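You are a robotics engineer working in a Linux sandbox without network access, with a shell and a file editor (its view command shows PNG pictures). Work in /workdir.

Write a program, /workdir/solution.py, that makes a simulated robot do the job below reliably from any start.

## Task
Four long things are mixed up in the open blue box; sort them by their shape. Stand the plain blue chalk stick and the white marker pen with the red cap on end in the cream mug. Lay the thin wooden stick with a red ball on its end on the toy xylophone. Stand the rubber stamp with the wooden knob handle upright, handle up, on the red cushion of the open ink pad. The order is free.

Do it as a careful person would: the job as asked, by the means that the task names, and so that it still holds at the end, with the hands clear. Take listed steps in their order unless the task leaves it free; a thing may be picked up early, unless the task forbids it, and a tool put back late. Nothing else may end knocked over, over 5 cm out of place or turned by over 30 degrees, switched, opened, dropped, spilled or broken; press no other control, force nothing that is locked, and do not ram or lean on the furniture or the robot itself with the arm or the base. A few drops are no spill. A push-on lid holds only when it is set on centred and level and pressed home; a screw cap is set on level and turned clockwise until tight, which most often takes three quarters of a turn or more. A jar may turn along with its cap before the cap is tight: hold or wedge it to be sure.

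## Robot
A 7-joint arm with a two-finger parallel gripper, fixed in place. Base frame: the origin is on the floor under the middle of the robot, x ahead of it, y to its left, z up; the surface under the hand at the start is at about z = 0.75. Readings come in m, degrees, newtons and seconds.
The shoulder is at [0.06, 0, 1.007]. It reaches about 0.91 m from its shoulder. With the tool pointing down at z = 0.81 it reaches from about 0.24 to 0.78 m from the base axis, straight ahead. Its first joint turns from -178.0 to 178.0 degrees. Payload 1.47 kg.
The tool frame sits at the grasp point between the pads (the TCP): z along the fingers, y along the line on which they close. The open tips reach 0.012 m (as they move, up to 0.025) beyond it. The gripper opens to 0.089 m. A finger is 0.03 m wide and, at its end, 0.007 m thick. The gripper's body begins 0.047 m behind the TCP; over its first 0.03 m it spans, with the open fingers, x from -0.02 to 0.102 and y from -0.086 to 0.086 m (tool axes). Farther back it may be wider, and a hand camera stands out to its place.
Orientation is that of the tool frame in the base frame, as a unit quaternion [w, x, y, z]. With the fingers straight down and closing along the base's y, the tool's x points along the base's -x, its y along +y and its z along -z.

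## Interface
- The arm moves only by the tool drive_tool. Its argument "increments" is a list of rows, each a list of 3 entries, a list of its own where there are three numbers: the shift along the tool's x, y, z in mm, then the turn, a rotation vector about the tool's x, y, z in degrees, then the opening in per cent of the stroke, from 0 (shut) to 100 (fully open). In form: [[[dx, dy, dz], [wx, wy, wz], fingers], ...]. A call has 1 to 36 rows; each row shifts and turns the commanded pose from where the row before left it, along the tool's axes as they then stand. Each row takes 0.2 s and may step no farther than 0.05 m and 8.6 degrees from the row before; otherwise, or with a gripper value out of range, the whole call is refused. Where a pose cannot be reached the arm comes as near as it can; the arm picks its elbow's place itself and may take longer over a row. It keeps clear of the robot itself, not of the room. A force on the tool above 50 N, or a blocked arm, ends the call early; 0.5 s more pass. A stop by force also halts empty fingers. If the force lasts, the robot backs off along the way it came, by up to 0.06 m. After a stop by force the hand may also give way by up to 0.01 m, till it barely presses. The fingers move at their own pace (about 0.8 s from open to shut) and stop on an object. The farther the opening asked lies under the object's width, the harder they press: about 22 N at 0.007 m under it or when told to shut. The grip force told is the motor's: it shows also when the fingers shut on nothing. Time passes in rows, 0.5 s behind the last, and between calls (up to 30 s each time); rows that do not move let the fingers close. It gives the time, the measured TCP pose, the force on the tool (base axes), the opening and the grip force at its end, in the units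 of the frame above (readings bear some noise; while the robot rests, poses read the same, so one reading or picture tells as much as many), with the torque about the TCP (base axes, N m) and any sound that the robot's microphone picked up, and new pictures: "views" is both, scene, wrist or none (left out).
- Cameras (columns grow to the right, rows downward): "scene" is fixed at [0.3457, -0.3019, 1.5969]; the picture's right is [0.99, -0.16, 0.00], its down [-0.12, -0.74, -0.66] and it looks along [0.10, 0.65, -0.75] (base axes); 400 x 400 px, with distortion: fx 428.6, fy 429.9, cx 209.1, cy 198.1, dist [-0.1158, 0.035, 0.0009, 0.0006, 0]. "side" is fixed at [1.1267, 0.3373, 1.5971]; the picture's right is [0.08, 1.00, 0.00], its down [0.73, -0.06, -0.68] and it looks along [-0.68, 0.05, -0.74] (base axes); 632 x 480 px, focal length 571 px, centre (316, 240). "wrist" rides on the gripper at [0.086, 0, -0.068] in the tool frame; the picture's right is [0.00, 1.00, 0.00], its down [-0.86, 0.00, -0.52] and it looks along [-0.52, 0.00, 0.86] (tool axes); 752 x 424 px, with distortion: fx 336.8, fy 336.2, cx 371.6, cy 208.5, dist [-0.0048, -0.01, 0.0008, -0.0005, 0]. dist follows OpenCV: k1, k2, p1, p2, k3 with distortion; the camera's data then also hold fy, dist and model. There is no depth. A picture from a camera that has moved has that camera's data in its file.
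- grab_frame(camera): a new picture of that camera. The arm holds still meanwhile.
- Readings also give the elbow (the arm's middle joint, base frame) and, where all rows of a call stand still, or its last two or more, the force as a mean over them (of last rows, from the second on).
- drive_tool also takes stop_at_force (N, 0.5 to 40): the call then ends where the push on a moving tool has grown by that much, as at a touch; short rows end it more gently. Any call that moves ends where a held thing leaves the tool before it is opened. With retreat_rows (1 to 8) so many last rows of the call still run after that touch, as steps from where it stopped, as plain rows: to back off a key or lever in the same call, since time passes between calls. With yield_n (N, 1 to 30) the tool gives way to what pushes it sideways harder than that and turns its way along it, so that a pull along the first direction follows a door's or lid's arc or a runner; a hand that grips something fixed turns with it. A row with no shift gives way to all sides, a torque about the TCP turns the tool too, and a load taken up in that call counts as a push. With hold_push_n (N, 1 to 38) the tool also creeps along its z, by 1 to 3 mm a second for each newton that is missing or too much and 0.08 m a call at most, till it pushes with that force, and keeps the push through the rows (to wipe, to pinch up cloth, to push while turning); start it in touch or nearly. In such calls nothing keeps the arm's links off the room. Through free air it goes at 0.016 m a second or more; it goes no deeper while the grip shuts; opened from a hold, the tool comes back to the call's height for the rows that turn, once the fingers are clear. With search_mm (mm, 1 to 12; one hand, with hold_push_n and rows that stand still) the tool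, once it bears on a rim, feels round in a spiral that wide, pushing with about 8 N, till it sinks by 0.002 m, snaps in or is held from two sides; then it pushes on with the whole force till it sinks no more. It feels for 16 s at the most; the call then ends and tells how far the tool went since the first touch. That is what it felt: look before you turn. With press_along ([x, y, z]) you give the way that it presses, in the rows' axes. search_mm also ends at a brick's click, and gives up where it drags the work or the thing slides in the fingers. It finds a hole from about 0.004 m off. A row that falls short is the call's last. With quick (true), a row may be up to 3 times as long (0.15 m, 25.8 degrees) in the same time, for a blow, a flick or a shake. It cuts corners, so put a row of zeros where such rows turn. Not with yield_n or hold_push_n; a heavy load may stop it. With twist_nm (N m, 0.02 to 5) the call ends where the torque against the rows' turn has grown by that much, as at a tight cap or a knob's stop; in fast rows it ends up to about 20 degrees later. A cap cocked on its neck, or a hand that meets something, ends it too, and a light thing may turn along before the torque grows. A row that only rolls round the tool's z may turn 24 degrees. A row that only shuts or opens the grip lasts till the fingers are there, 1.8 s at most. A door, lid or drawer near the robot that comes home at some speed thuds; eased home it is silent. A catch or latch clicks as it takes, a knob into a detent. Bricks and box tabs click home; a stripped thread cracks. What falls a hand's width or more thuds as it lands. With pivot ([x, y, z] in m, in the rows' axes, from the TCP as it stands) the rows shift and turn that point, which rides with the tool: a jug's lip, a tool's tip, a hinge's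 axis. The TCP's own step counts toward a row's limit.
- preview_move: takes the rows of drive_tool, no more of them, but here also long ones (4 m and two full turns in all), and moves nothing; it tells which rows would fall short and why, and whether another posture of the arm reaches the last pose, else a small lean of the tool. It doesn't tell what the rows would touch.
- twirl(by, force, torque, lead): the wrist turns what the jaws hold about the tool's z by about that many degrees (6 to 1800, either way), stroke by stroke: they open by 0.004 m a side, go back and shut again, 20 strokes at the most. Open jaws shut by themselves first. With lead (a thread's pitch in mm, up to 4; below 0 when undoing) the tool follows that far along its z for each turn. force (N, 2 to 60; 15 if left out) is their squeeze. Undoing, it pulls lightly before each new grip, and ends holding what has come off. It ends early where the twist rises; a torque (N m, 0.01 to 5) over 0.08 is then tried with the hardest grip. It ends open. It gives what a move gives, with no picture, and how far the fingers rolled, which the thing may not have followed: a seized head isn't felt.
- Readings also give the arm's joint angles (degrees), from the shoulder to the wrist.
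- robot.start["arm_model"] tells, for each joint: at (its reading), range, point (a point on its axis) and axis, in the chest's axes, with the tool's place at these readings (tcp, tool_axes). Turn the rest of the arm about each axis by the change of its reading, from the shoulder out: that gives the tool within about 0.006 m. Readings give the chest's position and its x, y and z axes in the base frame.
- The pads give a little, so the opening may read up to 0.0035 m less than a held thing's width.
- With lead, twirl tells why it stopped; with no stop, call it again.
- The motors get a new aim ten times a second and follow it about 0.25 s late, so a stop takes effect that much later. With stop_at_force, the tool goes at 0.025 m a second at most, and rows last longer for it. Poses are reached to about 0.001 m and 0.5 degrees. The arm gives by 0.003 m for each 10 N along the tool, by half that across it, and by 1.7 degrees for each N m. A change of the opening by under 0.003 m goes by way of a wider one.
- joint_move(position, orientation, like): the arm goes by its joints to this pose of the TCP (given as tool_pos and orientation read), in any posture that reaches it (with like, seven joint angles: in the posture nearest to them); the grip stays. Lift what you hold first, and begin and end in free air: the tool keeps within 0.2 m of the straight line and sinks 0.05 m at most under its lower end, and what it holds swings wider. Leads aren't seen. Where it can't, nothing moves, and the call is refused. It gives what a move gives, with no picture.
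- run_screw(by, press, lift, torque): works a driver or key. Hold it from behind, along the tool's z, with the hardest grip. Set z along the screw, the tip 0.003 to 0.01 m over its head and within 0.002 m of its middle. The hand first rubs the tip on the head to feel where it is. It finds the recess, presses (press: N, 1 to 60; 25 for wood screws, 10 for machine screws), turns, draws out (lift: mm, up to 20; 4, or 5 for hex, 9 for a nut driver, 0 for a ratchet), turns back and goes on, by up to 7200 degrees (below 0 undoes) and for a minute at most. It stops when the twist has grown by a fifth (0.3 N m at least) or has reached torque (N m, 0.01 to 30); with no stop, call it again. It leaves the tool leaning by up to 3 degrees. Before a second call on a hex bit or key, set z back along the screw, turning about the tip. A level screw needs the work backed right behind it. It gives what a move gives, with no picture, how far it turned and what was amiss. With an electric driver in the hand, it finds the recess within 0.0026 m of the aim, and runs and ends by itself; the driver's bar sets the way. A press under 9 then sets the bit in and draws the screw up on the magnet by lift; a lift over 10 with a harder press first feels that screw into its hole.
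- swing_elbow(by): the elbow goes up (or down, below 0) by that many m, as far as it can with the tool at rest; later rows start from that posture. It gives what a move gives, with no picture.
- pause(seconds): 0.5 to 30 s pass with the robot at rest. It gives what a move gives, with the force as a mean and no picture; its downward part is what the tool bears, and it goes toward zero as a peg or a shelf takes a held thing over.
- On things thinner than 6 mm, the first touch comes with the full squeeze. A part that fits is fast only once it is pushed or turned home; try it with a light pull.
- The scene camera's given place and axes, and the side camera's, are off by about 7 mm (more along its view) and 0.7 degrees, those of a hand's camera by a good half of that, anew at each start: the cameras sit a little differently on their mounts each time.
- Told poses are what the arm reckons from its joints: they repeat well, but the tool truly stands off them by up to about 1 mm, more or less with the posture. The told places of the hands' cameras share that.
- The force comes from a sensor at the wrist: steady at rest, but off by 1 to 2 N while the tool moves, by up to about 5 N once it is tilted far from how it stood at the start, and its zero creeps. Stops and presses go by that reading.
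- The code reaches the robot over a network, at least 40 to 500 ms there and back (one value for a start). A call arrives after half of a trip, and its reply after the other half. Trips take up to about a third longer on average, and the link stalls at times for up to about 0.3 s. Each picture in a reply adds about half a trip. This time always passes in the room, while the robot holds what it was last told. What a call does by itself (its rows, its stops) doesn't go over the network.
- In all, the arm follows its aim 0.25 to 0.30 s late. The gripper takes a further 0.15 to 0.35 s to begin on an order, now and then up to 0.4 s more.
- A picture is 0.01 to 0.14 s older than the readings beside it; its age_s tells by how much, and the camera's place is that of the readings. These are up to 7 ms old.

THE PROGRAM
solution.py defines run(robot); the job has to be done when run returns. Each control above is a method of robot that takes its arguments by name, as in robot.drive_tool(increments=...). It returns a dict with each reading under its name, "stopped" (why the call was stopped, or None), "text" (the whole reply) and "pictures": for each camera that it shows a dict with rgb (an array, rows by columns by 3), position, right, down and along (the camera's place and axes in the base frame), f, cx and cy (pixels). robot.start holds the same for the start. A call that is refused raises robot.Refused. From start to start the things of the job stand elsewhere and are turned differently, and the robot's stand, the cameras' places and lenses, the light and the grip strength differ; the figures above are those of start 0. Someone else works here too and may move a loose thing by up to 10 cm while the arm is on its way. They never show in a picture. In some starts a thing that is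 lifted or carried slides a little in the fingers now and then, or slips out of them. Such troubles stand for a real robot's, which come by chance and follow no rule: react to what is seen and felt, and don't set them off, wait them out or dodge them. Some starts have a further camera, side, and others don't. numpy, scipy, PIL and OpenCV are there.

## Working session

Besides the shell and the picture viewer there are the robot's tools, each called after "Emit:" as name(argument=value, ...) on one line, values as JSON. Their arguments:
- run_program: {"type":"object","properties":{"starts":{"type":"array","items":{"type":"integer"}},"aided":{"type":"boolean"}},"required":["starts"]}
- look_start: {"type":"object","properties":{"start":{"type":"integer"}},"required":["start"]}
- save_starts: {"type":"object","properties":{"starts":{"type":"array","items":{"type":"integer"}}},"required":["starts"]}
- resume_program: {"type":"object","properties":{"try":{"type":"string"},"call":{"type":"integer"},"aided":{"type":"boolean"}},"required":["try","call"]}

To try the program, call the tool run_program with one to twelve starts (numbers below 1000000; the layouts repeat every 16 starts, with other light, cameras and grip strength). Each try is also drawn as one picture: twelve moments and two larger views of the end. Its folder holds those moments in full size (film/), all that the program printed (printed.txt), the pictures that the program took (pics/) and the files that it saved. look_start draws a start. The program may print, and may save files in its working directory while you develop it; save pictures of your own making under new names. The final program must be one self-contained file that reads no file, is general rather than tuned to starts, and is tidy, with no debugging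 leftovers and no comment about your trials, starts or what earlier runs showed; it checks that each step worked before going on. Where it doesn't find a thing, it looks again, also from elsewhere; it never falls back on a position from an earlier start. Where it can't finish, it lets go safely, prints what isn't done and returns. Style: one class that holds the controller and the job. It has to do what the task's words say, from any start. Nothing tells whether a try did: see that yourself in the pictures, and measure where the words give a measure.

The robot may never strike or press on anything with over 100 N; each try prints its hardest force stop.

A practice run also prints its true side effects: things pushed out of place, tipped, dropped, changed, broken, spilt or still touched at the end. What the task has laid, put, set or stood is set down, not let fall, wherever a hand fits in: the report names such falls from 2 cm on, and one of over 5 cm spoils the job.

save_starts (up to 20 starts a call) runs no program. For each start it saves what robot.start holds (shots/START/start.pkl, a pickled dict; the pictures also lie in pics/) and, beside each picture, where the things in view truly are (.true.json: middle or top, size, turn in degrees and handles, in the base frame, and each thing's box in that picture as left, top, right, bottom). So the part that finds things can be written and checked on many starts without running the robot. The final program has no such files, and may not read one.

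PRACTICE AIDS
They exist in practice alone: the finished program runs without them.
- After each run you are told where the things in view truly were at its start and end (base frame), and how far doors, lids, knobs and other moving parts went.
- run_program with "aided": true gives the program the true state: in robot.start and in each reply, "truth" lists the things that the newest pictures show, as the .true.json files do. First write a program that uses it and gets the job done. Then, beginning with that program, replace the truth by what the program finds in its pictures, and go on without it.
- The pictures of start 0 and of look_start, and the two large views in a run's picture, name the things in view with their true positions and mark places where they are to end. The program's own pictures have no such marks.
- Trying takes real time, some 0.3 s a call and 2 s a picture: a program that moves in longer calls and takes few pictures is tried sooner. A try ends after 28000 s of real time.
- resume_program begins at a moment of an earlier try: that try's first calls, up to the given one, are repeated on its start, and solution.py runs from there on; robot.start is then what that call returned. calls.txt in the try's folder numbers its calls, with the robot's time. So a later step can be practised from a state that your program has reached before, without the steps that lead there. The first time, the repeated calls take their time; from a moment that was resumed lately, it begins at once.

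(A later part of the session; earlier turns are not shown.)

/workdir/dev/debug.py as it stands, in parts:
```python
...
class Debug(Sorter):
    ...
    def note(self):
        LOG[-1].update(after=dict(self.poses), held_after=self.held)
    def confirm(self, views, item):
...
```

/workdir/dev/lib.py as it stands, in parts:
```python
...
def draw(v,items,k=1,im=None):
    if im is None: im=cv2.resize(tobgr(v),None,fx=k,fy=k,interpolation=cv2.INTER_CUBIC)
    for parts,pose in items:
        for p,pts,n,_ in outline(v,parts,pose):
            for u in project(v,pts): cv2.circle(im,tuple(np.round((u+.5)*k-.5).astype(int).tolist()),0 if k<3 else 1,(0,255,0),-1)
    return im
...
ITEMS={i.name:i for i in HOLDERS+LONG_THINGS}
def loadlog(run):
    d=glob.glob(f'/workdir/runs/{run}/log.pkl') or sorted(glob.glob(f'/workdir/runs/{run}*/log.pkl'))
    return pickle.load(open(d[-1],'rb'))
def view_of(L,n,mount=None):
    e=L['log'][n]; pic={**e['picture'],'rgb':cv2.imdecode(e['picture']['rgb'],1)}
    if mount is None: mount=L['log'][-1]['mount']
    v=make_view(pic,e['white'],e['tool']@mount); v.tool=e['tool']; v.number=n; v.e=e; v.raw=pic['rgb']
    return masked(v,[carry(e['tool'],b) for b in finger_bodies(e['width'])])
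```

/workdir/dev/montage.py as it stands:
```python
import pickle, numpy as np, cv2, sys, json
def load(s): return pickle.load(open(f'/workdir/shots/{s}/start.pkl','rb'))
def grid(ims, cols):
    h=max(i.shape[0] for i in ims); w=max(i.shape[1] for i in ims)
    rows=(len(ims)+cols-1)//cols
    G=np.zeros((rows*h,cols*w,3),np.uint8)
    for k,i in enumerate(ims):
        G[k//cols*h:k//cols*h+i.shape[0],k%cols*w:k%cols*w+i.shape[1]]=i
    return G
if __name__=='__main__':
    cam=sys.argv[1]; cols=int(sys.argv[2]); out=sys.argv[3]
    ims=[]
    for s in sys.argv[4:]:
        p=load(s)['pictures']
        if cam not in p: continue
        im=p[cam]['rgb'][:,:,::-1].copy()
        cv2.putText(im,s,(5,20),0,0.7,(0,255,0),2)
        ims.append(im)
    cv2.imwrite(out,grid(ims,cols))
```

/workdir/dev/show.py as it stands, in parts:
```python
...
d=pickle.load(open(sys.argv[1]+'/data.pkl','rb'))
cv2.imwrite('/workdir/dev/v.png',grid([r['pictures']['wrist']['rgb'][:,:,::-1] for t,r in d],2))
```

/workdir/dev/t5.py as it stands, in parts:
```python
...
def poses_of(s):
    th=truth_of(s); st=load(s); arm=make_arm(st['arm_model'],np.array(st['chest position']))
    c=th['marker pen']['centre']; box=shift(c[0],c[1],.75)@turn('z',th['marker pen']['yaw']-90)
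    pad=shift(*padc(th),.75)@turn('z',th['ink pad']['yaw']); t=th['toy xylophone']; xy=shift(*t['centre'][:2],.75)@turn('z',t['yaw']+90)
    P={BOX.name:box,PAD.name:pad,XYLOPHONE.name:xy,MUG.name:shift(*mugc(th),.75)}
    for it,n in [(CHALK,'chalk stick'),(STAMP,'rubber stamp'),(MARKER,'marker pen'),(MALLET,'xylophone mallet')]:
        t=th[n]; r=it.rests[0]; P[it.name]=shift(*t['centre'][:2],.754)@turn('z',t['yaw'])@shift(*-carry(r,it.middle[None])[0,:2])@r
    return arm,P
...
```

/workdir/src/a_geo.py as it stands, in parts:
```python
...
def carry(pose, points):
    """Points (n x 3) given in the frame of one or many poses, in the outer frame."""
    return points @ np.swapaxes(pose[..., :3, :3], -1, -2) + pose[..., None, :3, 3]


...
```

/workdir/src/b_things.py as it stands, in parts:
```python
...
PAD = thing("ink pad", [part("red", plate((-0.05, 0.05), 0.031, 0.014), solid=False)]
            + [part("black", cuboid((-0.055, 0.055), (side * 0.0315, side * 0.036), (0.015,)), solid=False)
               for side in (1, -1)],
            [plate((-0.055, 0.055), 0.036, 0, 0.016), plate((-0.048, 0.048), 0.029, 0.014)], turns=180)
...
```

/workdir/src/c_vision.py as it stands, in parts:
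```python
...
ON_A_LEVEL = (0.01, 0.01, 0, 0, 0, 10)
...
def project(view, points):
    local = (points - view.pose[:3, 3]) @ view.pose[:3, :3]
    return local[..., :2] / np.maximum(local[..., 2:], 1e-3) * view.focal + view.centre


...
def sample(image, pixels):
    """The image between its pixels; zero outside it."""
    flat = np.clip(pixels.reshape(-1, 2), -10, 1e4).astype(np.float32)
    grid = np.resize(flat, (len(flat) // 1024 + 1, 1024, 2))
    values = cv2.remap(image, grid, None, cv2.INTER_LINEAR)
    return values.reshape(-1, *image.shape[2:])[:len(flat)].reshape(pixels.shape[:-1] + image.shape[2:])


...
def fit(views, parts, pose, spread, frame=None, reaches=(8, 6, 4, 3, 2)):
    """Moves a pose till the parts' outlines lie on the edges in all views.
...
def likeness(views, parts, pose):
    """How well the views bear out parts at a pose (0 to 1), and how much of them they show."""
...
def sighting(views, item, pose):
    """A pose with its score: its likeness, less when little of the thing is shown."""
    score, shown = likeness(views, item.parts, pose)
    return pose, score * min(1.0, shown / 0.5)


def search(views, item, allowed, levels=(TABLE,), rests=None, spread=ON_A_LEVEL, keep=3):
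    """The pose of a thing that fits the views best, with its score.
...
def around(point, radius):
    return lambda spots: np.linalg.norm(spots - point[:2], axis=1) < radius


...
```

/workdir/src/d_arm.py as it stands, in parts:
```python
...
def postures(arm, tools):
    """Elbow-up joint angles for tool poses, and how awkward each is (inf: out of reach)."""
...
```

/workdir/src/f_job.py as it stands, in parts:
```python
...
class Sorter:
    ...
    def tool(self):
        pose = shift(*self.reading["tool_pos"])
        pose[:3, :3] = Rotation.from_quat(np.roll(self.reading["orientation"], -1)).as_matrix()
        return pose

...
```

Emit:
run_program(starts=[0,1,2,3], aided=true)

```text
start 0: the program ran to its end; ended at 438 s after 215 calls; force stops 0; side effects: none; picture: runs/010_start0/film.png
truly, at the start (base frame, m): chalk stick middle [0.485, 0.275, 0.802], turned -90.0 degrees; rubber stamp middle [0.42, 0.265, 0.793], turned -90.0 degrees; ink pad top [0.34, 0.74, 0.764], turned -135.0 degrees; marker pen middle [0.45, 0.35, 0.763], turned 0.0 degrees; xylophone mallet middle [0.45, 0.422, 0.765], turned -32.0 degrees; toy xylophone middle [0.653, 0.26, 0.771], turned -105.0 degrees; gift box middle [0.45, 0.35, 0.798], turned -90.0 degrees; mug middle [0.276, 0.163, 0.797], turned -74.0 degrees; gift box lid middle [0.599, 0.67, 0.839], turned -88.0 degrees
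truly, at the end (base frame, m): chalk stick middle [0.277, 0.178, 0.805], turned -18.0 degrees; rubber stamp middle [0.34, 0.739, 0.803], turned 36.0 degrees; ink pad top [0.34, 0.74, 0.764], turned -135.0 degrees; marker pen middle [0.45, 0.35, 0.763], turned 0.0 degrees; xylophone mallet middle [0.648, 0.261, 0.801], turned 165.0 degrees; toy xylophone middle [0.653, 0.26, 0.771], turned -105.0 degrees; gift box middle [0.45, 0.35, 0.798], turned -90.0 degrees; mug middle [0.276, 0.163, 0.797], turned -74.0 degrees; song book middle [0.611, 0.07, 0.756], turned -102.0 degrees; gift box lid middle [0.599, 0.67, 0.839], turned -88.0 degrees; gift box middle [0.599, 0.67, 0.798], turned -88.0 degrees; rear wheels middle [0.866, 0.314, 0.763], turned to -0.0 degrees (shut 0.0, open 360.0); ink pad middle [0.365, 0.714, 0.758], turned -135.0 degrees; wooden lorry middle [0.876, 0.286, 0.777], turned -70.0 degrees; front wheels middle [0.886, 0.258, 0.763], turned to -0.0 degrees (shut 0.0, open 360.0); teddy bear middle [0.81, 0.076, 0.768]
truly, parts that move: rear wheels turns from 0 (shut) to 360 (open) degrees: -0 at the start, -0 to -0 on the way, -0 at the end; front wheels turns from 0 (shut) to 360 (open) degrees: -0 at the start, -0 to -0 on the way, -0 at the end
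 1.00/0.50 moved 0.5mm 0.0deg err [-0.3  0.  -1. ] tilt 0
  hold mallet v52 0.73/0.44 moved 0.0mm 0.0deg w=0.008 err [-0.6  0.6 -3.2] tilt 1
  confirm xylophone v[52] True 0.94/0.51 moved 0.4mm 0.1deg err [ 0.2 -0.1 -1. ] tilt 0
   [call 134 t=271.2] stopped: stopped in row 19: the force on the tool changed by as much as was ask F=[0.3, 0.3, 0.5] w=0.008 z=0.8212
  hold mallet v53 0.85/0.44 moved 0.0mm 0.0deg w=0.008 err [-0.5  0.8 -2.4] tilt 0
  confirm mallet v[54, 55] True 0.98/1.00 moved 0.8mm 0.1deg err [-0.6  1.  -3.5] tilt 0
  confirm marker v[56, 57] True 0.82/1.00 moved 0.4mm 0.1deg err [0.5 1.6 0. ] tilt 0
  confirm mug v[58, 59] True 0.64/0.76 moved 1.4mm 1.9deg err [ 0.4 -1. ]
take marker call 150 t=298
  confirm marker v[60] True 0.58/0.92 moved 0.3mm 0.0deg err [0.2 1.6 0. ] tilt 0
  confirm marker v[61] False 0.30/0.42 moved 0.0mm 0.0deg err [0.2 1.6 0. ] tilt 0
marker: the marker has moved
  confirm marker v[62, 63] True 0.82/1.00 moved 0.2mm 0.1deg err [0.3 1.4 0. ] tilt 0
  confirm mug v[64, 65] True 0.65/0.77 moved 0.2mm 0.6deg err [ 0.2 -1. ]
take marker call 165 t=329
  confirm marker v[66] True 0.59/0.92 moved 0.4mm 0.0deg err [0.6 1.4 0. ] tilt 0
  confirm marker v[67] False 0.30/0.44 moved 0.0mm 0.0deg err [0.6 1.4 0. ] tilt 0
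marker: the marker has moved
  confirm marker v[68, 69] True 0.82/1.00 moved 0.9mm 0.0deg err [-0.2  1.7  0. ] tilt 0
  confirm mug v[70, 71] True 0.66/0.78 moved 0.2mm 1.3deg err [ 0.2 -0.8]
take marker call 180 t=360
  confirm marker v[72] True 0.54/0.92 moved 0.5mm 0.0deg err [0.2 1.3 0. ] tilt 0
  confirm marker v[73] False 0.30/0.44 moved 0.0mm 0.0deg err [0.2 1.3 0. ] tilt 0
marker: the marker has moved
  confirm marker v[74, 75] True 0.82/1.00 moved 0.3mm 0.0deg err [0.2 1.6 0. ] tilt 0
  confirm mug v[76, 77] True 0.64/0.76 moved 0.2mm 0.8deg err [ 0.3 -1. ]
take marker call 195 t=391
  confirm marker v[78] True 0.59/0.92 moved 0.3mm 0.0deg err [0.1 1.3 0. ] tilt 0
  confirm marker v[79] False 0.27/0.44 moved 0.0mm 0.0deg err [0.1 1.3 0. ] tilt 0
marker: the marker has moved
  confirm marker v[80, 81] True 0.82/1.00 moved 0.2mm 0.1deg err [0.1 1.6 0. ] tilt 0
  confirm mug v[82, 83] True 0.65/0.78 moved 0.1mm 0.3deg err [ 0.4 -1. ]
take marker call 210 t=423
  confirm marker v[84] True 0.57/0.92 moved 0.4mm 0.1deg err [0.4 1.3 0. ] tilt 0
  confirm marker v[85] False 0.29/0.44 moved 0.0mm 0.0deg err [0.4 1.3 0. ] tilt 0
marker: the marker has moved
not done: marker
end t 437.7 calls 215 pics 86 cpu 36

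start 1: the program ran to its end; ended at 356 s after 190 calls; force stops 0; side effects: none; picture: runs/010_start1/film.png
truly, at the start (base frame, m): chalk stick middle [0.535, 0.225, 0.802], turned -90.0 degrees; mug top [0.313, 0.221, 0.757], turned -40.0 degrees; rubber stamp middle [0.47, 0.215, 0.793], turned -90.0 degrees; ink pad top [0.371, 0.696, 0.764], turned -81.0 degrees; marker pen middle [0.5, 0.3, 0.763], turned 0.0 degrees; xylophone mallet middle [0.5, 0.372, 0.765], turned -32.0 degrees; toy xylophone middle [0.74, 0.318, 0.771], turned 84.0 degrees; mug middle [0.327, 0.209, 0.797], turned -40.0 degrees; gift box middle [0.5, 0.3, 0.798], turned -90.0 degrees
truly, at the end (base frame, m): chalk stick middle [0.311, 0.226, 0.805], turned -50.0 degrees; rubber stamp middle [0.374, 0.697, 0.803], turned 104.0 degrees; ink pad top [0.371, 0.697, 0.764], turned -81.0 degrees; marker pen middle [0.329, 0.205, 0.824], turned 132.0 degrees; xylophone mallet middle [0.746, 0.317, 0.802], turned 173.0 degrees; toy xylophone middle [0.74, 0.318, 0.771], turned 84.0 degrees; mug middle [0.327, 0.209, 0.797], turned -40.0 degrees; gift box middle [0.5, 0.3, 0.798], turned -90.0 degrees
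truly, parts that move: rear wheels turns from 0 (shut) to 360 (open) degrees: -0 at the start, -0 to -0 on the way, -0 at the end; front wheels turns from 0 (shut) to 360 (open) degrees: -0 at the start, -0 to -0 on the way, -0 at the end
e 0.79/0.58 moved 1.1mm 0.1deg err [ 0.2 -0.3  0.5] tilt 0
  hold marker v50 0.50/1.00 moved 0.0mm 0.0deg w=0.0198 err [-0.8 -2.3 -1.2] tilt 0
  confirm blue box v[50] True 0.65/0.42 moved 7.3mm 0.2deg err [ 0.4 -7.6  0.5] tilt 0
   [call 130 t=249.9] stopped: stopped in row 19: the force on the tool changed by as much as was ask F=[-0.3, 0.1, 0.5] w=0.0198 z=0.7821
  hold marker v51 0.40/1.00 moved 0.0mm 0.0deg w=0.0198 err [-0.6 -1.9 -0.7] tilt 0
  confirm marker v[52, 53] True 0.80/1.00 moved 1.2mm 0.5deg err [-1.6 -0.9 -0. ] tilt 0
  confirm mug v[54, 55] True 0.62/0.77 moved 0.4mm 0.9deg err [-0.5 -1.4]
take marker call 142 t=267
  confirm marker v[56] True 0.77/1.00 moved 0.5mm 0.1deg err [-1.6 -0.4 -0. ] tilt 0
  confirm marker v[57] True 0.73/1.00 moved 0.6mm 0.0deg err [-1.9  0.  -0. ] tilt 0
   [call 150 t=286.3] stopped: stopped in row 11: the held thing left the tool; the commanded pose is F=[-0.2, 0.9, 0.4] w=0.0 z=0.9043
marker: the marker has slipped out
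  confirm marker v[58, 59] False 0.09/1.00 moved 0.0mm 0.0deg err [ -0.7 -27.5 119.2] tilt 0
  find marker v[58, 59] True 0.86/1.00 [0.498 0.27  0.763] err [-1.5 -0.6 -0. ] tilt 0
  confirm mug v[60, 61] True 0.62/0.78 moved 0.3mm 2.4deg err [-0.4 -1.6]
take marker call 161 t=303
  confirm marker v[62] True 0.79/1.00 moved 0.4mm 0.1deg err [-1.6 -0.2 -0. ] tilt 0
  confirm marker v[63] True 0.74/1.00 moved 0.3mm 0.1deg err [-1.7  0.1  0. ] tilt 0
  hold marker v64 0.52/0.64 moved 0.0mm 0.0deg w=0.0198 err [-0.1 -0.4 -0.5] tilt 0
set marker call 170 t=323 lean 24 w=0.0198 grip=28.1
  hold marker v65 0.56/0.64 moved 0.0mm 0.0deg w=0.0198 err [-1.8 -0.1  0.8] tilt 90
  confirm mug v[65] True 0.00/0.00 moved 0.0mm 0.0deg err [-0.2 -1.5]
  hold marker v66 0.47/0.64 moved 0.0mm 0.0deg w=0.0198 err [-1.2  0.9  0.6] tilt 90
  confirm mug v[66] True 0.26/0.33 moved 0.0mm 0.0deg err [-0.2 -1.5]
   [call 178 t=339.1] stopped: stopped in row 16: the force on the tool changed by as much as was ask F=[1.5, -3.3, 0.3] w=0.0198 z=0.8806
  hold marker v67 0.23/0.64 moved 0.0mm 0.0deg w=0.0198 err [-1.8  0.6  0.3] tilt 90
  confirm marker v[68, 69] False 0.20/0.90 moved 0.0mm 0.0deg err [-1.6  0.8  0.5] tilt 90
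  find marker v[68, 69] False 0.00/0.00  
marker: the marker is not to be seen
  confirm marker v[70, 71] False 0.19/0.91 moved 0.0mm 0.0deg err [-1.6  0.8  0.5] tilt 90
  find marker v[70, 71] False 0.00/0.00  
marker: the marker is not to be seen
not done: marker
end t 356.0 calls 190 pics 72 cpu 19

start 2: the program ran to its end; ended at 21 s after 10 calls; force stops 0; side effects: none; picture: runs/010_start2/film.png
truly, at the start (base frame, m): chalk stick middle [0.485, 0.175, 0.802], turned -90.0 degrees; mug top [0.446, -0.09, 0.757], turned -78.0 degrees; rubber stamp middle [0.42, 0.165, 0.793], turned -90.0 degrees; ink pad top [0.347, 0.535, 0.764], turned -148.0 degrees; marker pen middle [0.45, 0.25, 0.763], turned 0.0 degrees; xylophone mallet middle [0.45, 0.322, 0.765], turned -32.0 degrees; toy xylophone middle [0.681, 0.202, 0.771], turned 94.0 degrees; ink pad middle [0.366, 0.504, 0.758], turned -148.0 degrees; gift box middle [0.45, 0.25, 0.798], turned -90.0 degrees
truly, at the end (base frame, m): chalk stick middle [0.485, 0.175, 0.802], turned -90.0 degrees; mug top [0.446, -0.09, 0.757], turned -78.0 degrees; rubber stamp middle [0.42, 0.165, 0.793], turned -90.0 degrees; ink pad top [0.347, 0.535, 0.764], turned -148.0 degrees; marker pen middle [0.45, 0.25, 0.763], turned 0.0 degrees; xylophone mallet middle [0.45, 0.322, 0.765], turned -32.0 degrees; toy xylophone middle [0.681, 0.202, 0.771], turned 94.0 degrees
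  find blue box v[0, 1, 2] True 0.65/1.00 [0.454 0.25  0.798] err [4.5 0.1 0.5] tilt 0
  find mug v[0, 1, 2] False 0.00/0.00  
  find ink pad v[0, 1, 2] False 0.00/0.00  
  find xylophone v[0, 1, 2] True 0.94/1.00 [0.686 0.205 0.77 ] err [ 5.5  2.8 -1. ] tilt 0
  find mug v[0, 1, 2, 3] True 0.88/1.00 [ 0.451 -0.093  0.797] err [ 4.8 -2.8]
  find ink pad v[0, 1, 2, 3] False 0.00/0.00  
Traceback (most recent call last):
  File "solution.py", line 1259, in travel
    super().travel(tool); q = postures(self.arm, self.tool[None])[0][0]; d = np.abs(q - self.reading["joint angles"]).max()
    ~~~~~~~~~~~~~~^^^^^^
  File "solution.py", line 948, in travel
    self.swing(self.above(tool))
    ~~~~~~~~~~^^^^^^^^^^^^^^^^^^
  File "solution.py", line 960, in swing
    self.swing(goal, splits - 1)
    ~~~~~~~~~~^^^^^^^^^^^^^^^^^^
  File "solution.py", line 967, in swing
    raise RuntimeError(f"the arm can't go there: {refusal}") from None
RuntimeError: the arm can't go there: it found no way there; nothing moved

end t 20.8 calls 9 pics 4 cpu 3

start 3: the program ran to its end; ended at 448 s after 204 calls; force stops 0; side effects: none; picture: runs/010_start3/film.png
truly, at the start (base frame, m): chalk stick middle [0.537, -0.219, 0.802], turned -135.0 degrees; mug top [0.318, -0.099, 0.757], turned -56.0 degrees; rubber stamp middle [0.484, -0.18, 0.793], turned -135.0 degrees; ink pad top [0.825, 0.325, 0.764], turned -175.0 degrees; marker pen middle [0.566, -0.141, 0.763], turned -45.0 degrees; xylophone mallet middle [0.617, -0.091, 0.765], turned -77.0 degrees; toy xylophone middle [0.683, -0.287, 0.771], turned 115.0 degrees; mug middle [0.328, -0.114, 0.797], turned -56.0 degrees; gift box middle [0.566, -0.141, 0.798], turned -135.0 degrees
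truly, at the end (base frame, m): chalk stick middle [0.324, -0.096, 0.805], turned -146.0 degrees; mug top [0.318, -0.099, 0.757], turned -56.0 degrees; rubber stamp middle [0.825, 0.326, 0.803], turned -167.0 degrees; ink pad top [0.825, 0.325, 0.764], turned -175.0 degrees; marker pen middle [0.303, -0.111, 0.824], turned -152.0 degrees; xylophone mallet middle [0.688, -0.284, 0.802], turned -155.0 degrees; toy xylophone middle [0.683, -0.287, 0.771], turned 115.0 degrees; mug middle [0.328, -0.114, 0.797], turned -56.0 degrees; gift box middle [0.566, -0.141, 0.798], turned -135.0 degrees
truly, parts that move: rear wheels turns from 0 (shut) to 360 (open) degrees: -0 at the start, -0 to -0 on the way, -0 at the end; front wheels turns from 0 (shut) to 360 (open) degrees: -0 at the start, -0 to -0 on the way, -0 at the end; kitchen scale tare button slides from 0 (shut) to 2 (open) mm: -0 at the start, -0 to -0 on the way, -0 at the end
ed 0.7mm 0.9deg err [-0.1  0.8]
take marker call 144 t=313
  confirm marker v[56] True 0.68/0.84 moved 1.1mm 0.1deg err [1.4 1.  0. ] tilt 0
  confirm marker v[57] True 0.49/0.86 moved 0.3mm 1.5deg err [ 0.4 -0.   0. ] tilt 0
  hold marker v58 0.61/0.82 moved 0.0mm 0.0deg w=0.0168 err [0.9 0.4 0.2] tilt 1
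set marker call 153 t=337 lean 0 w=0.0168 grip=19.3
  hold marker v59 0.64/0.82 moved 0.0mm 0.0deg w=0.0165 err [-0.7  1.3  0.3] tilt 1
  confirm blue box v[59] True 0.81/0.50 moved 0.3mm 0.0deg err [-0.1  0.6  0.5] tilt 0
  hold marker v60 0.40/0.82 moved 0.0mm 0.0deg w=0.0165 err [-0.2  1.2 -0.1] tilt 1
  confirm blue box v[60] True 0.63/0.50 moved 1.3mm 1.1deg err [-1.4  0.9  0.5] tilt 0
   [call 159 t=355.9] stopped: stopped in row 16: the force on the tool changed by as much as was ask F=[0.0, -0.6, 0.5] w=0.0165 z=0.7813
  hold marker v61 0.15/0.82 moved 0.0mm 0.0deg w=0.0165 err [-0.7  1.5  0.4] tilt 1
  confirm marker v[62, 63] True 0.83/1.00 moved 0.7mm 0.2deg err [-1.1  1.2 -0. ] tilt 0
  confirm mug v[64, 65] True 0.55/0.75 moved 0.3mm 0.3deg err [0.1 0.5]
take marker call 171 t=378
  confirm marker v[66] True 0.80/1.00 moved 0.2mm 0.1deg err [-0.9  0.9 -0. ] tilt 0
  confirm marker v[67] True 0.72/1.00 moved 0.4mm 0.1deg err [-0.7  0.7 -0. ] tilt 0
  hold marker v68 0.18/0.72 moved 0.0mm 0.0deg w=0.02 err [-0.6  0.3 -0.5] tilt 0
set marker call 180 t=400 lean 32 w=0.02 grip=19.5
  hold marker v69 0.17/0.72 moved 0.0mm 0.0deg w=0.02 err [-0.1  0.3 -0.5] tilt 90
  confirm mug v[69] True 0.00/0.00 moved 0.0mm 0.0deg err [0.1 0.5]
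  hold marker v70 0.13/0.72 moved 0.0mm 0.0deg w=0.02 err [-0.   0.3 -0.4] tilt 90
  confirm mug v[70] True 0.27/0.32 moved 0.0mm 0.0deg err [0.1 0.5]
   [call 188 t=420.6] stopped: stopped in row 19: the force on the tool changed by as much as was ask F=[1.2, 0.3, 1.0] w=0.02 z=0.8811
  hold marker v71 0.10/0.72 moved 0.0mm 0.0deg w=0.02 err [-0.4 -0.4 -0.7] tilt 90
  confirm marker v[72, 73] False 0.21/0.83 moved 0.0mm 0.0deg err [-0.4  0.3  0.5] tilt 90
  find marker v[72, 73] False 0.00/0.00  
marker: the marker is not to be seen
  confirm marker v[74, 75] False 0.23/0.83 moved 0.0mm 0.0deg err [-0.4  0.3  0.5] tilt 90
  find marker v[74, 75] False 0.00/0.00  
marker: the marker is not to be seen
  confirm marker v[76, 77] False 0.21/0.83 moved 0.0mm 0.0deg err [-0.4  0.3  0.5] tilt 90
  find marker v[76, 77] False 0.00/0.00  
marker: the marker is not to be seen
not done: marker
end t 447.6 calls 204 pics 78 cpu 21
```

```bash
cd /workdir; grep -h -E "SLID|stopped|^(chalk|stamp|mallet|marker):|travel|^end" runs/010_start[013]/printed.txt | cut -c1-170 | uniq | head -50; cat > dev/sv.py <<'EOF'
# sv.py cols run:n,n,n run:n ... : logged views with the believed outlines
from lib import *
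ims=[]
for arg in sys.argv[2:]:
  run,ns=arg.split(':'); L=loadlog(run)
  for n in ns.split(','):
    n=int(n); v=view_of(L,n); e=v.e; P=e.get('after',e['poses']); items=[(ITEMS[k].parts,p) for k,p in P.items() if k!=e['load']]
    if e['load']: items.append((ITEMS[e['load']].parts,e['tool']@e.get('held_after',e['held'])))
    im=draw(v,items)
    cv2.putText(im,f'{run[4:]} {n}',(8,24),0,.7,(0,255,255),2); ims.append(im)
cv2.imwrite('/workdir/dev/v.png',grid(ims,int(sys.argv[1])))
EOF
cd dev; python3 sv.py 2 010_start0:61 010_start1:50,65,66,67,68 010_start3:70,72
```

```text
   [call 35 t=74.4] stopped: stopped in row 18: the force on the tool changed by as much as was ask F=[-0.4, 0.0, 0.6] w=0.0195 z=0.8381
stamp: no clear way to move the stamp
   [call 74 t=150.7] stopped: stopped in row 17: the force on the tool changed by as much as was ask F=[0.2, 0.2, 0.9] w=0.0309 z=0.8152
   [call 102 t=208.7] stopped: stopped in row 20: the force on the tool changed by as much as was ask F=[-0.5, -0.5, 0.3] w=0.0309 z=0.8253
   [call 134 t=271.2] stopped: stopped in row 19: the force on the tool changed by as much as was ask F=[0.3, 0.3, 0.5] w=0.008 z=0.8212
marker: the marker has moved
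end t 437.7 calls 215 pics 86 cpu 36
   [call 35 t=72.0] stopped: stopped in row 18: the force on the tool changed by as much as was ask F=[0.2, 0.1, 0.2] w=0.0195 z=0.8372
   [call 67 t=132.2] stopped: stopped in row 19: the force on the tool changed by as much as was ask F=[0.0, -0.3, 1.2] w=0.0301 z=0.8255
   [call 99 t=189.1] stopped: stopped in row 18: the force on the tool changed by as much as was ask F=[0.3, 0.0, 0.2] w=0.008 z=0.8199
   [call 130 t=249.9] stopped: stopped in row 19: the force on the tool changed by as much as was ask F=[-0.3, 0.1, 0.5] w=0.0198 z=0.7821
   [call 150 t=286.3] stopped: stopped in row 11: the held thing left the tool; the commanded pose is F=[-0.2, 0.9, 0.4] w=0.0 z=0.9043
marker: the marker has slipped out
   [call 178 t=339.1] stopped: stopped in row 16: the force on the tool changed by as much as was ask F=[1.5, -3.3, 0.3] w=0.0198 z=0.8806
marker: the marker is not to be seen
end t 356.0 calls 190 pics 72 cpu 19
   [call 35 t=82.0] stopped: stopped in row 16: the force on the tool changed by as much as was ask F=[0.0, 0.3, 0.4] w=0.0195 z=0.8386
   [call 67 t=154.3] stopped: stopped in row 17: the force on the tool changed by as much as was ask F=[-0.3, -0.2, 0.1] w=0.0307 z=0.8151
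   [call 97 t=219.2] stopped: stopped in row 19: the force on the tool changed by as much as was ask F=[-0.8, -0.7, 0.2] w=0.03 z=0.8246
   [call 128 t=284.4] stopped: stopped in row 18: the force on the tool changed by as much as was ask F=[-0.5, -0.2, 0.2] w=0.008 z=0.8211
   [call 159 t=355.9] stopped: stopped in row 16: the force on the tool changed by as much as was ask F=[0.0, -0.6, 0.5] w=0.0165 z=0.7813
   [call 188 t=420.6] stopped: stopped in row 19: the force on the tool changed by as much as was ask F=[1.2, 0.3, 1.0] w=0.02 z=0.8811
marker: the marker is not to be seen
end t 447.6 calls 204 pics 78 cpu 21
```

View /workdir/dev/v.png

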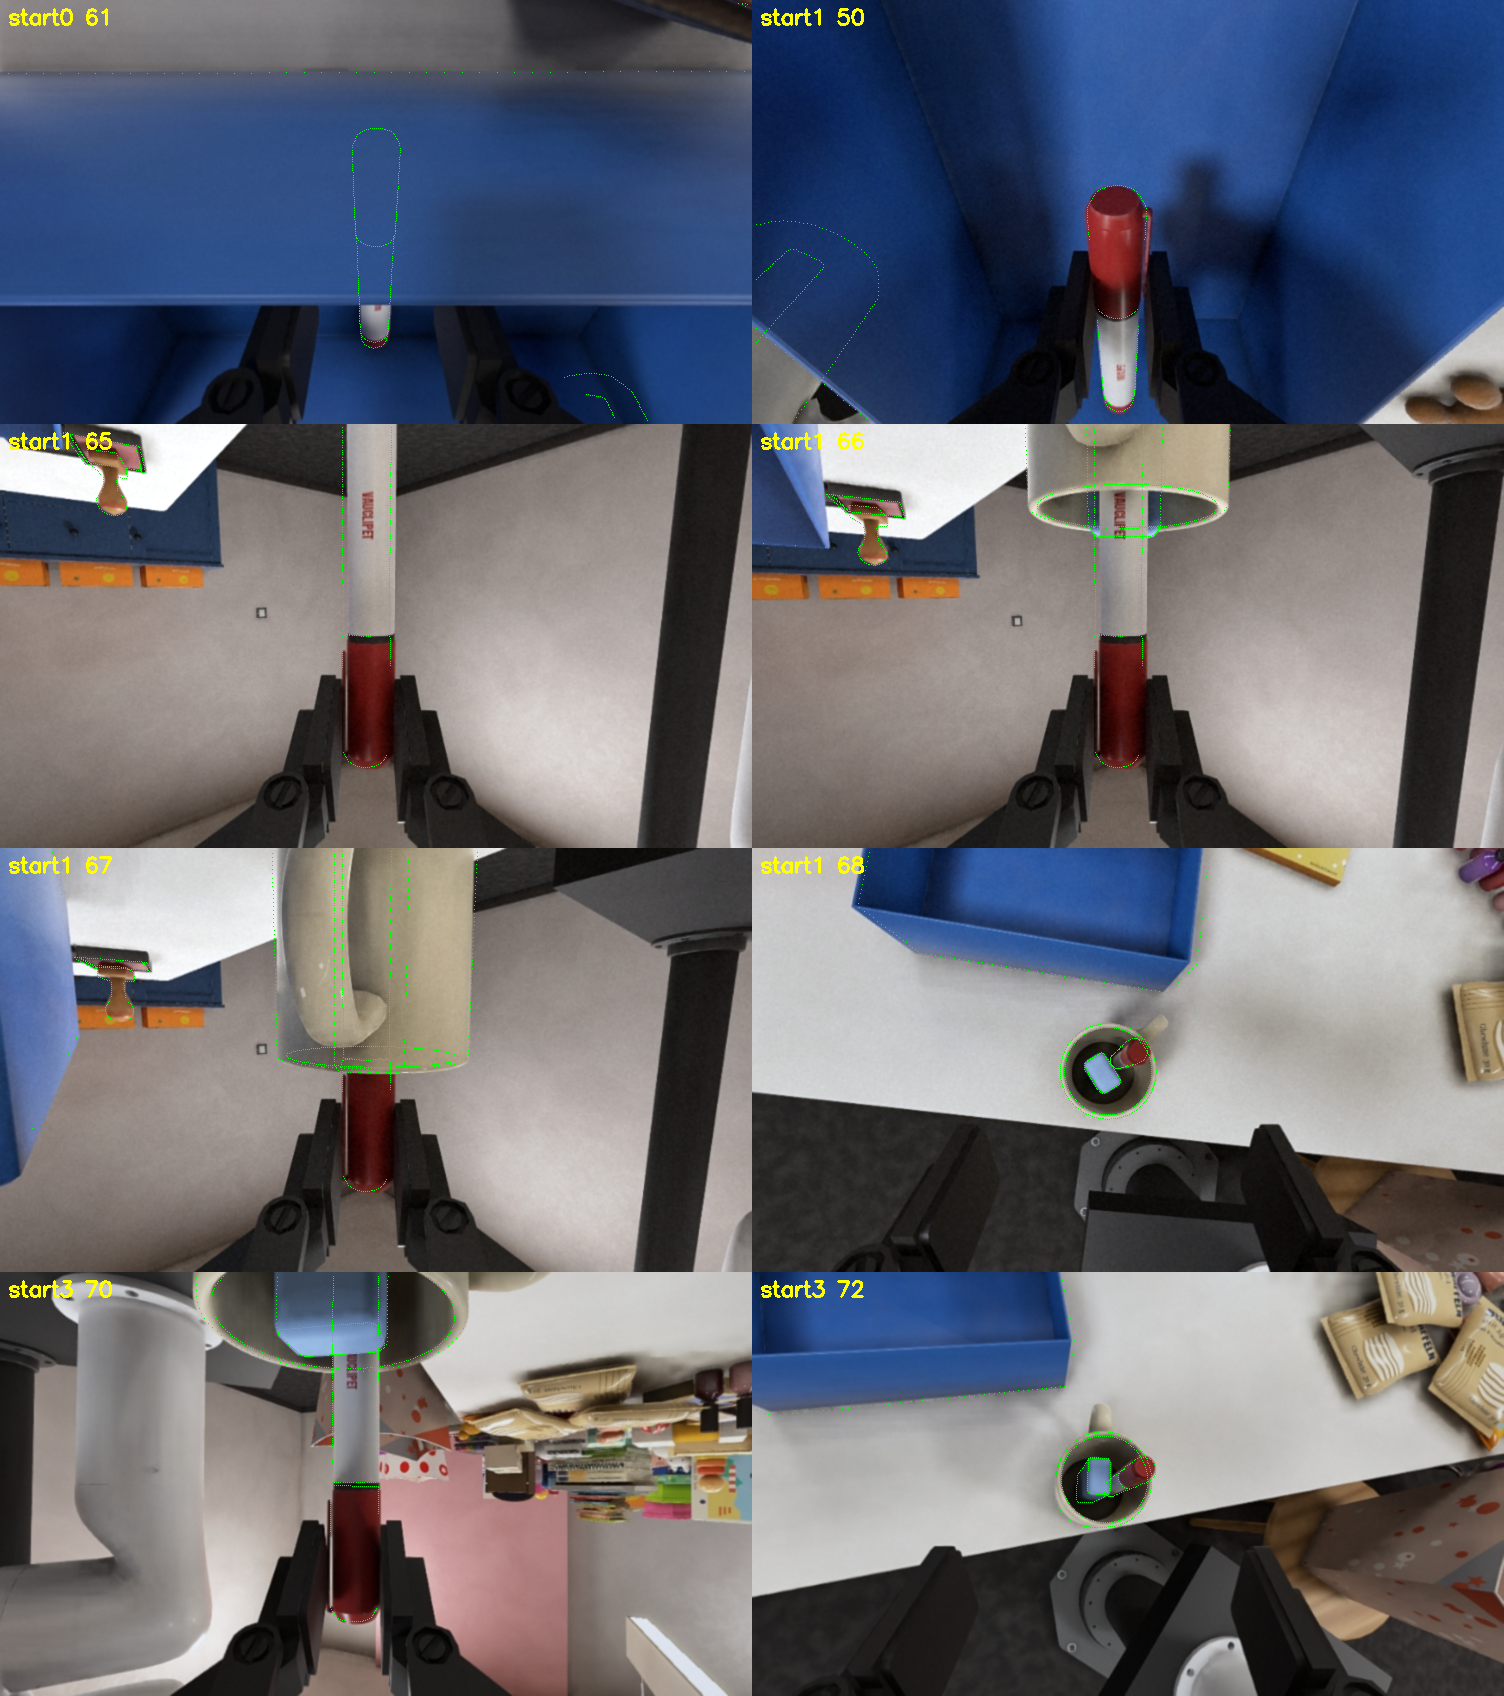

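```bash
cd /workdir/dev; python3 sv.py 2 010_start2:0,1,2,3; python3 - <<'EOF'
from lib import *
from t5 import poses_of
L=loadlog('010_start2'); V=[view_of(L,n) for n in range(4)]
arm,P=poses_of(2)
for v in V: print(likeness([v],PAD.parts,fit([v],PAD.parts,P['ink pad'],ON_A_LEVEL)), v.e['white'], postures(arm,v.tool[None])[0].round())
print(search(V,PAD,around(arm.shoulder,1))[1], sighting(V,PAD,fit(V,PAD.parts,P['ink pad'],ON_A_LEVEL))[1])
for v in V[:2]:
  u=project(v,carry(P['ink pad'],np.array([[0,0,.014],[0,.034,.015],[0,-.034,.015]]))); print(u,sample(v.hsv,u))
EOF
```

```text
(0.574609285698947, np.float64(1.0)) [251.5333 231.     211.4933] [[ 67. -18.   0. 104.  -0.  62.   0.]]
(0.8349357179898875, np.float64(1.0)) [255.8889 235.     215.1556] [[101. -18.   0. 105.   0.  62.   0.]]
(0.6957425576194167, np.float64(1.0)) [253.7111 233.     213.3244] [[ 32. -18.  -0. 105.  -0.  62.  -0.]]
(0.7291936859217173, np.float64(1.0)) [253.7111 233.     213.3244] [[ -3. -18.   0. 104.  -0.  62.   0.]]
0.4218556490672913 0.4654967311405862
[[401.1616 162.5849]
 [417.9404 173.9695]
 [384.4814 151.0399]] [[ 2.2024  0.7461  0.7154]
 [10.3671  0.1675  0.2305]
 [ 4.9415  0.5873  0.3191]]
[[603.0084 245.2536]
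 [610.6043 264.2792]
 [596.2311 226.3605]] [[ 1.8374  0.7031  0.7348]
 [10.3749  0.0651  0.3408]
 [ 1.8849  0.6825  0.6287]]
```

View /workdir/dev/v.png

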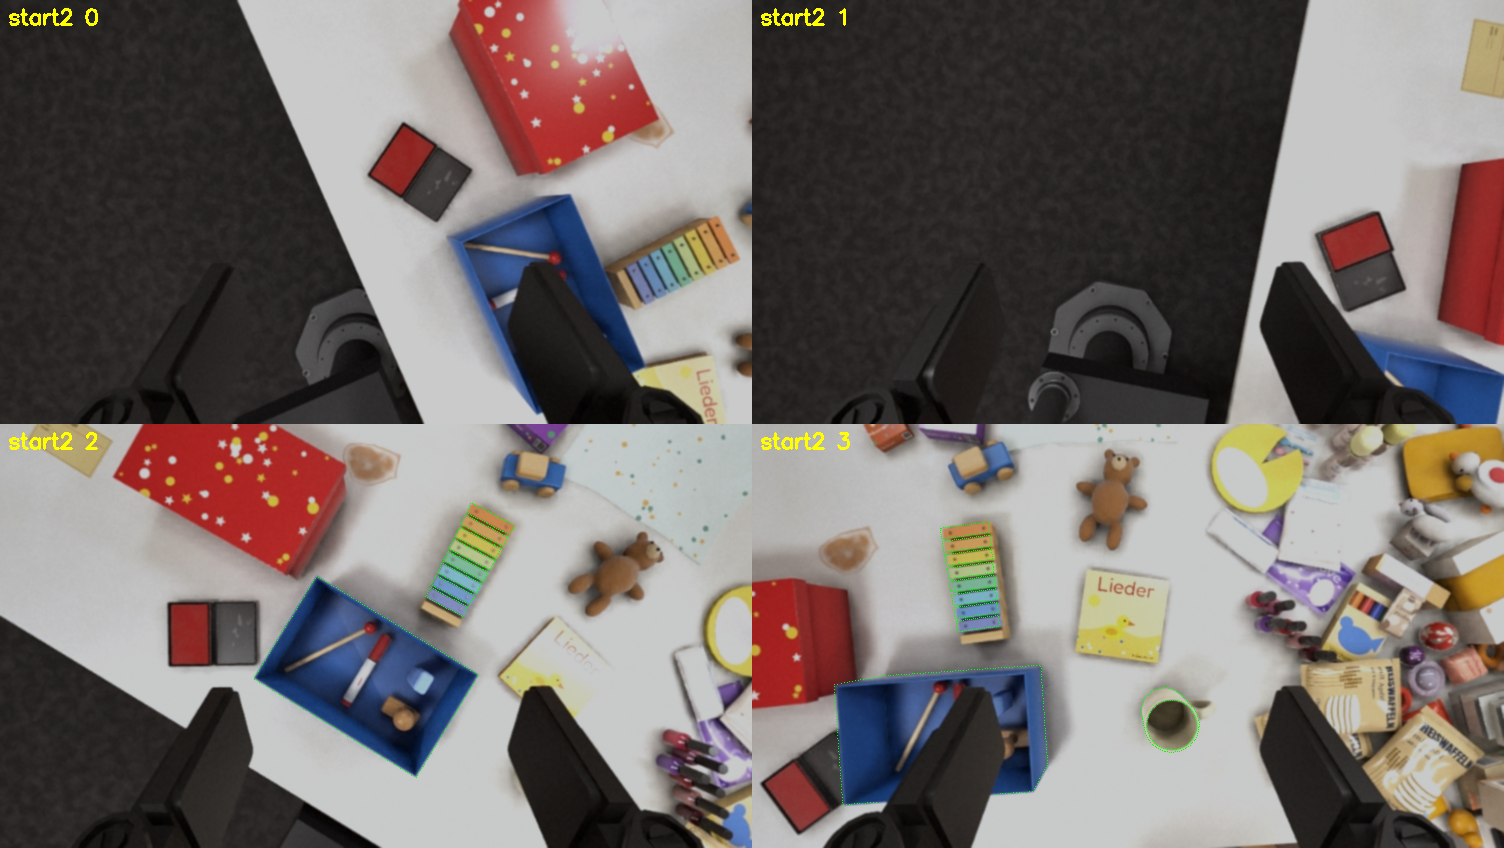

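```bash
cd /workdir; ls; ls src dev runs; wc -l src/*.py; cat dev/build.sh
```

```text
__pycache__
dev
pics
runs
shots
solution.py
src
start0
dev:
a1.py
a2.py
a3.py
a4.py
a5.py
build.sh
collect.py
debug.py
ed.py
lib.py
m_scene.png
m_w0.png
m_w1.png
montage.py
old
show.py
sv.py
t1.py
t2.py
t3.py
t4.py
t5.py
v.png
z.py

runs:
002_start0
003_start0
003_start3
004_start10
004_start12
004_start13
004_start2
004_start5
004_start6
004_start7
004_start8
007_start0
008_start0
009_start0
010_start0
010_start1
010_start2
010_start3

src:
a_geo.py
b_things.py
c_vision.py
d_arm.py
e_plan.py
f_job.py
  113 src/a_geo.py
  108 src/b_things.py
  340 src/c_vision.py
  108 src/d_arm.py
  193 src/e_plan.py
  337 src/f_job.py
 1199 total
#!/bin/bash
# build.sh final | debug | verbose
cd /workdir; cat src/[0-9a-f]_*.py > solution.py
case $1 in debug) sed 's/__VERBOSE__/False/' dev/debug.py >> solution.py;; verbose) sed 's/__VERBOSE__/True/' dev/debug.py >> solution.py;; esac
python3 -m py_compile solution.py && wc -l solution.py
```

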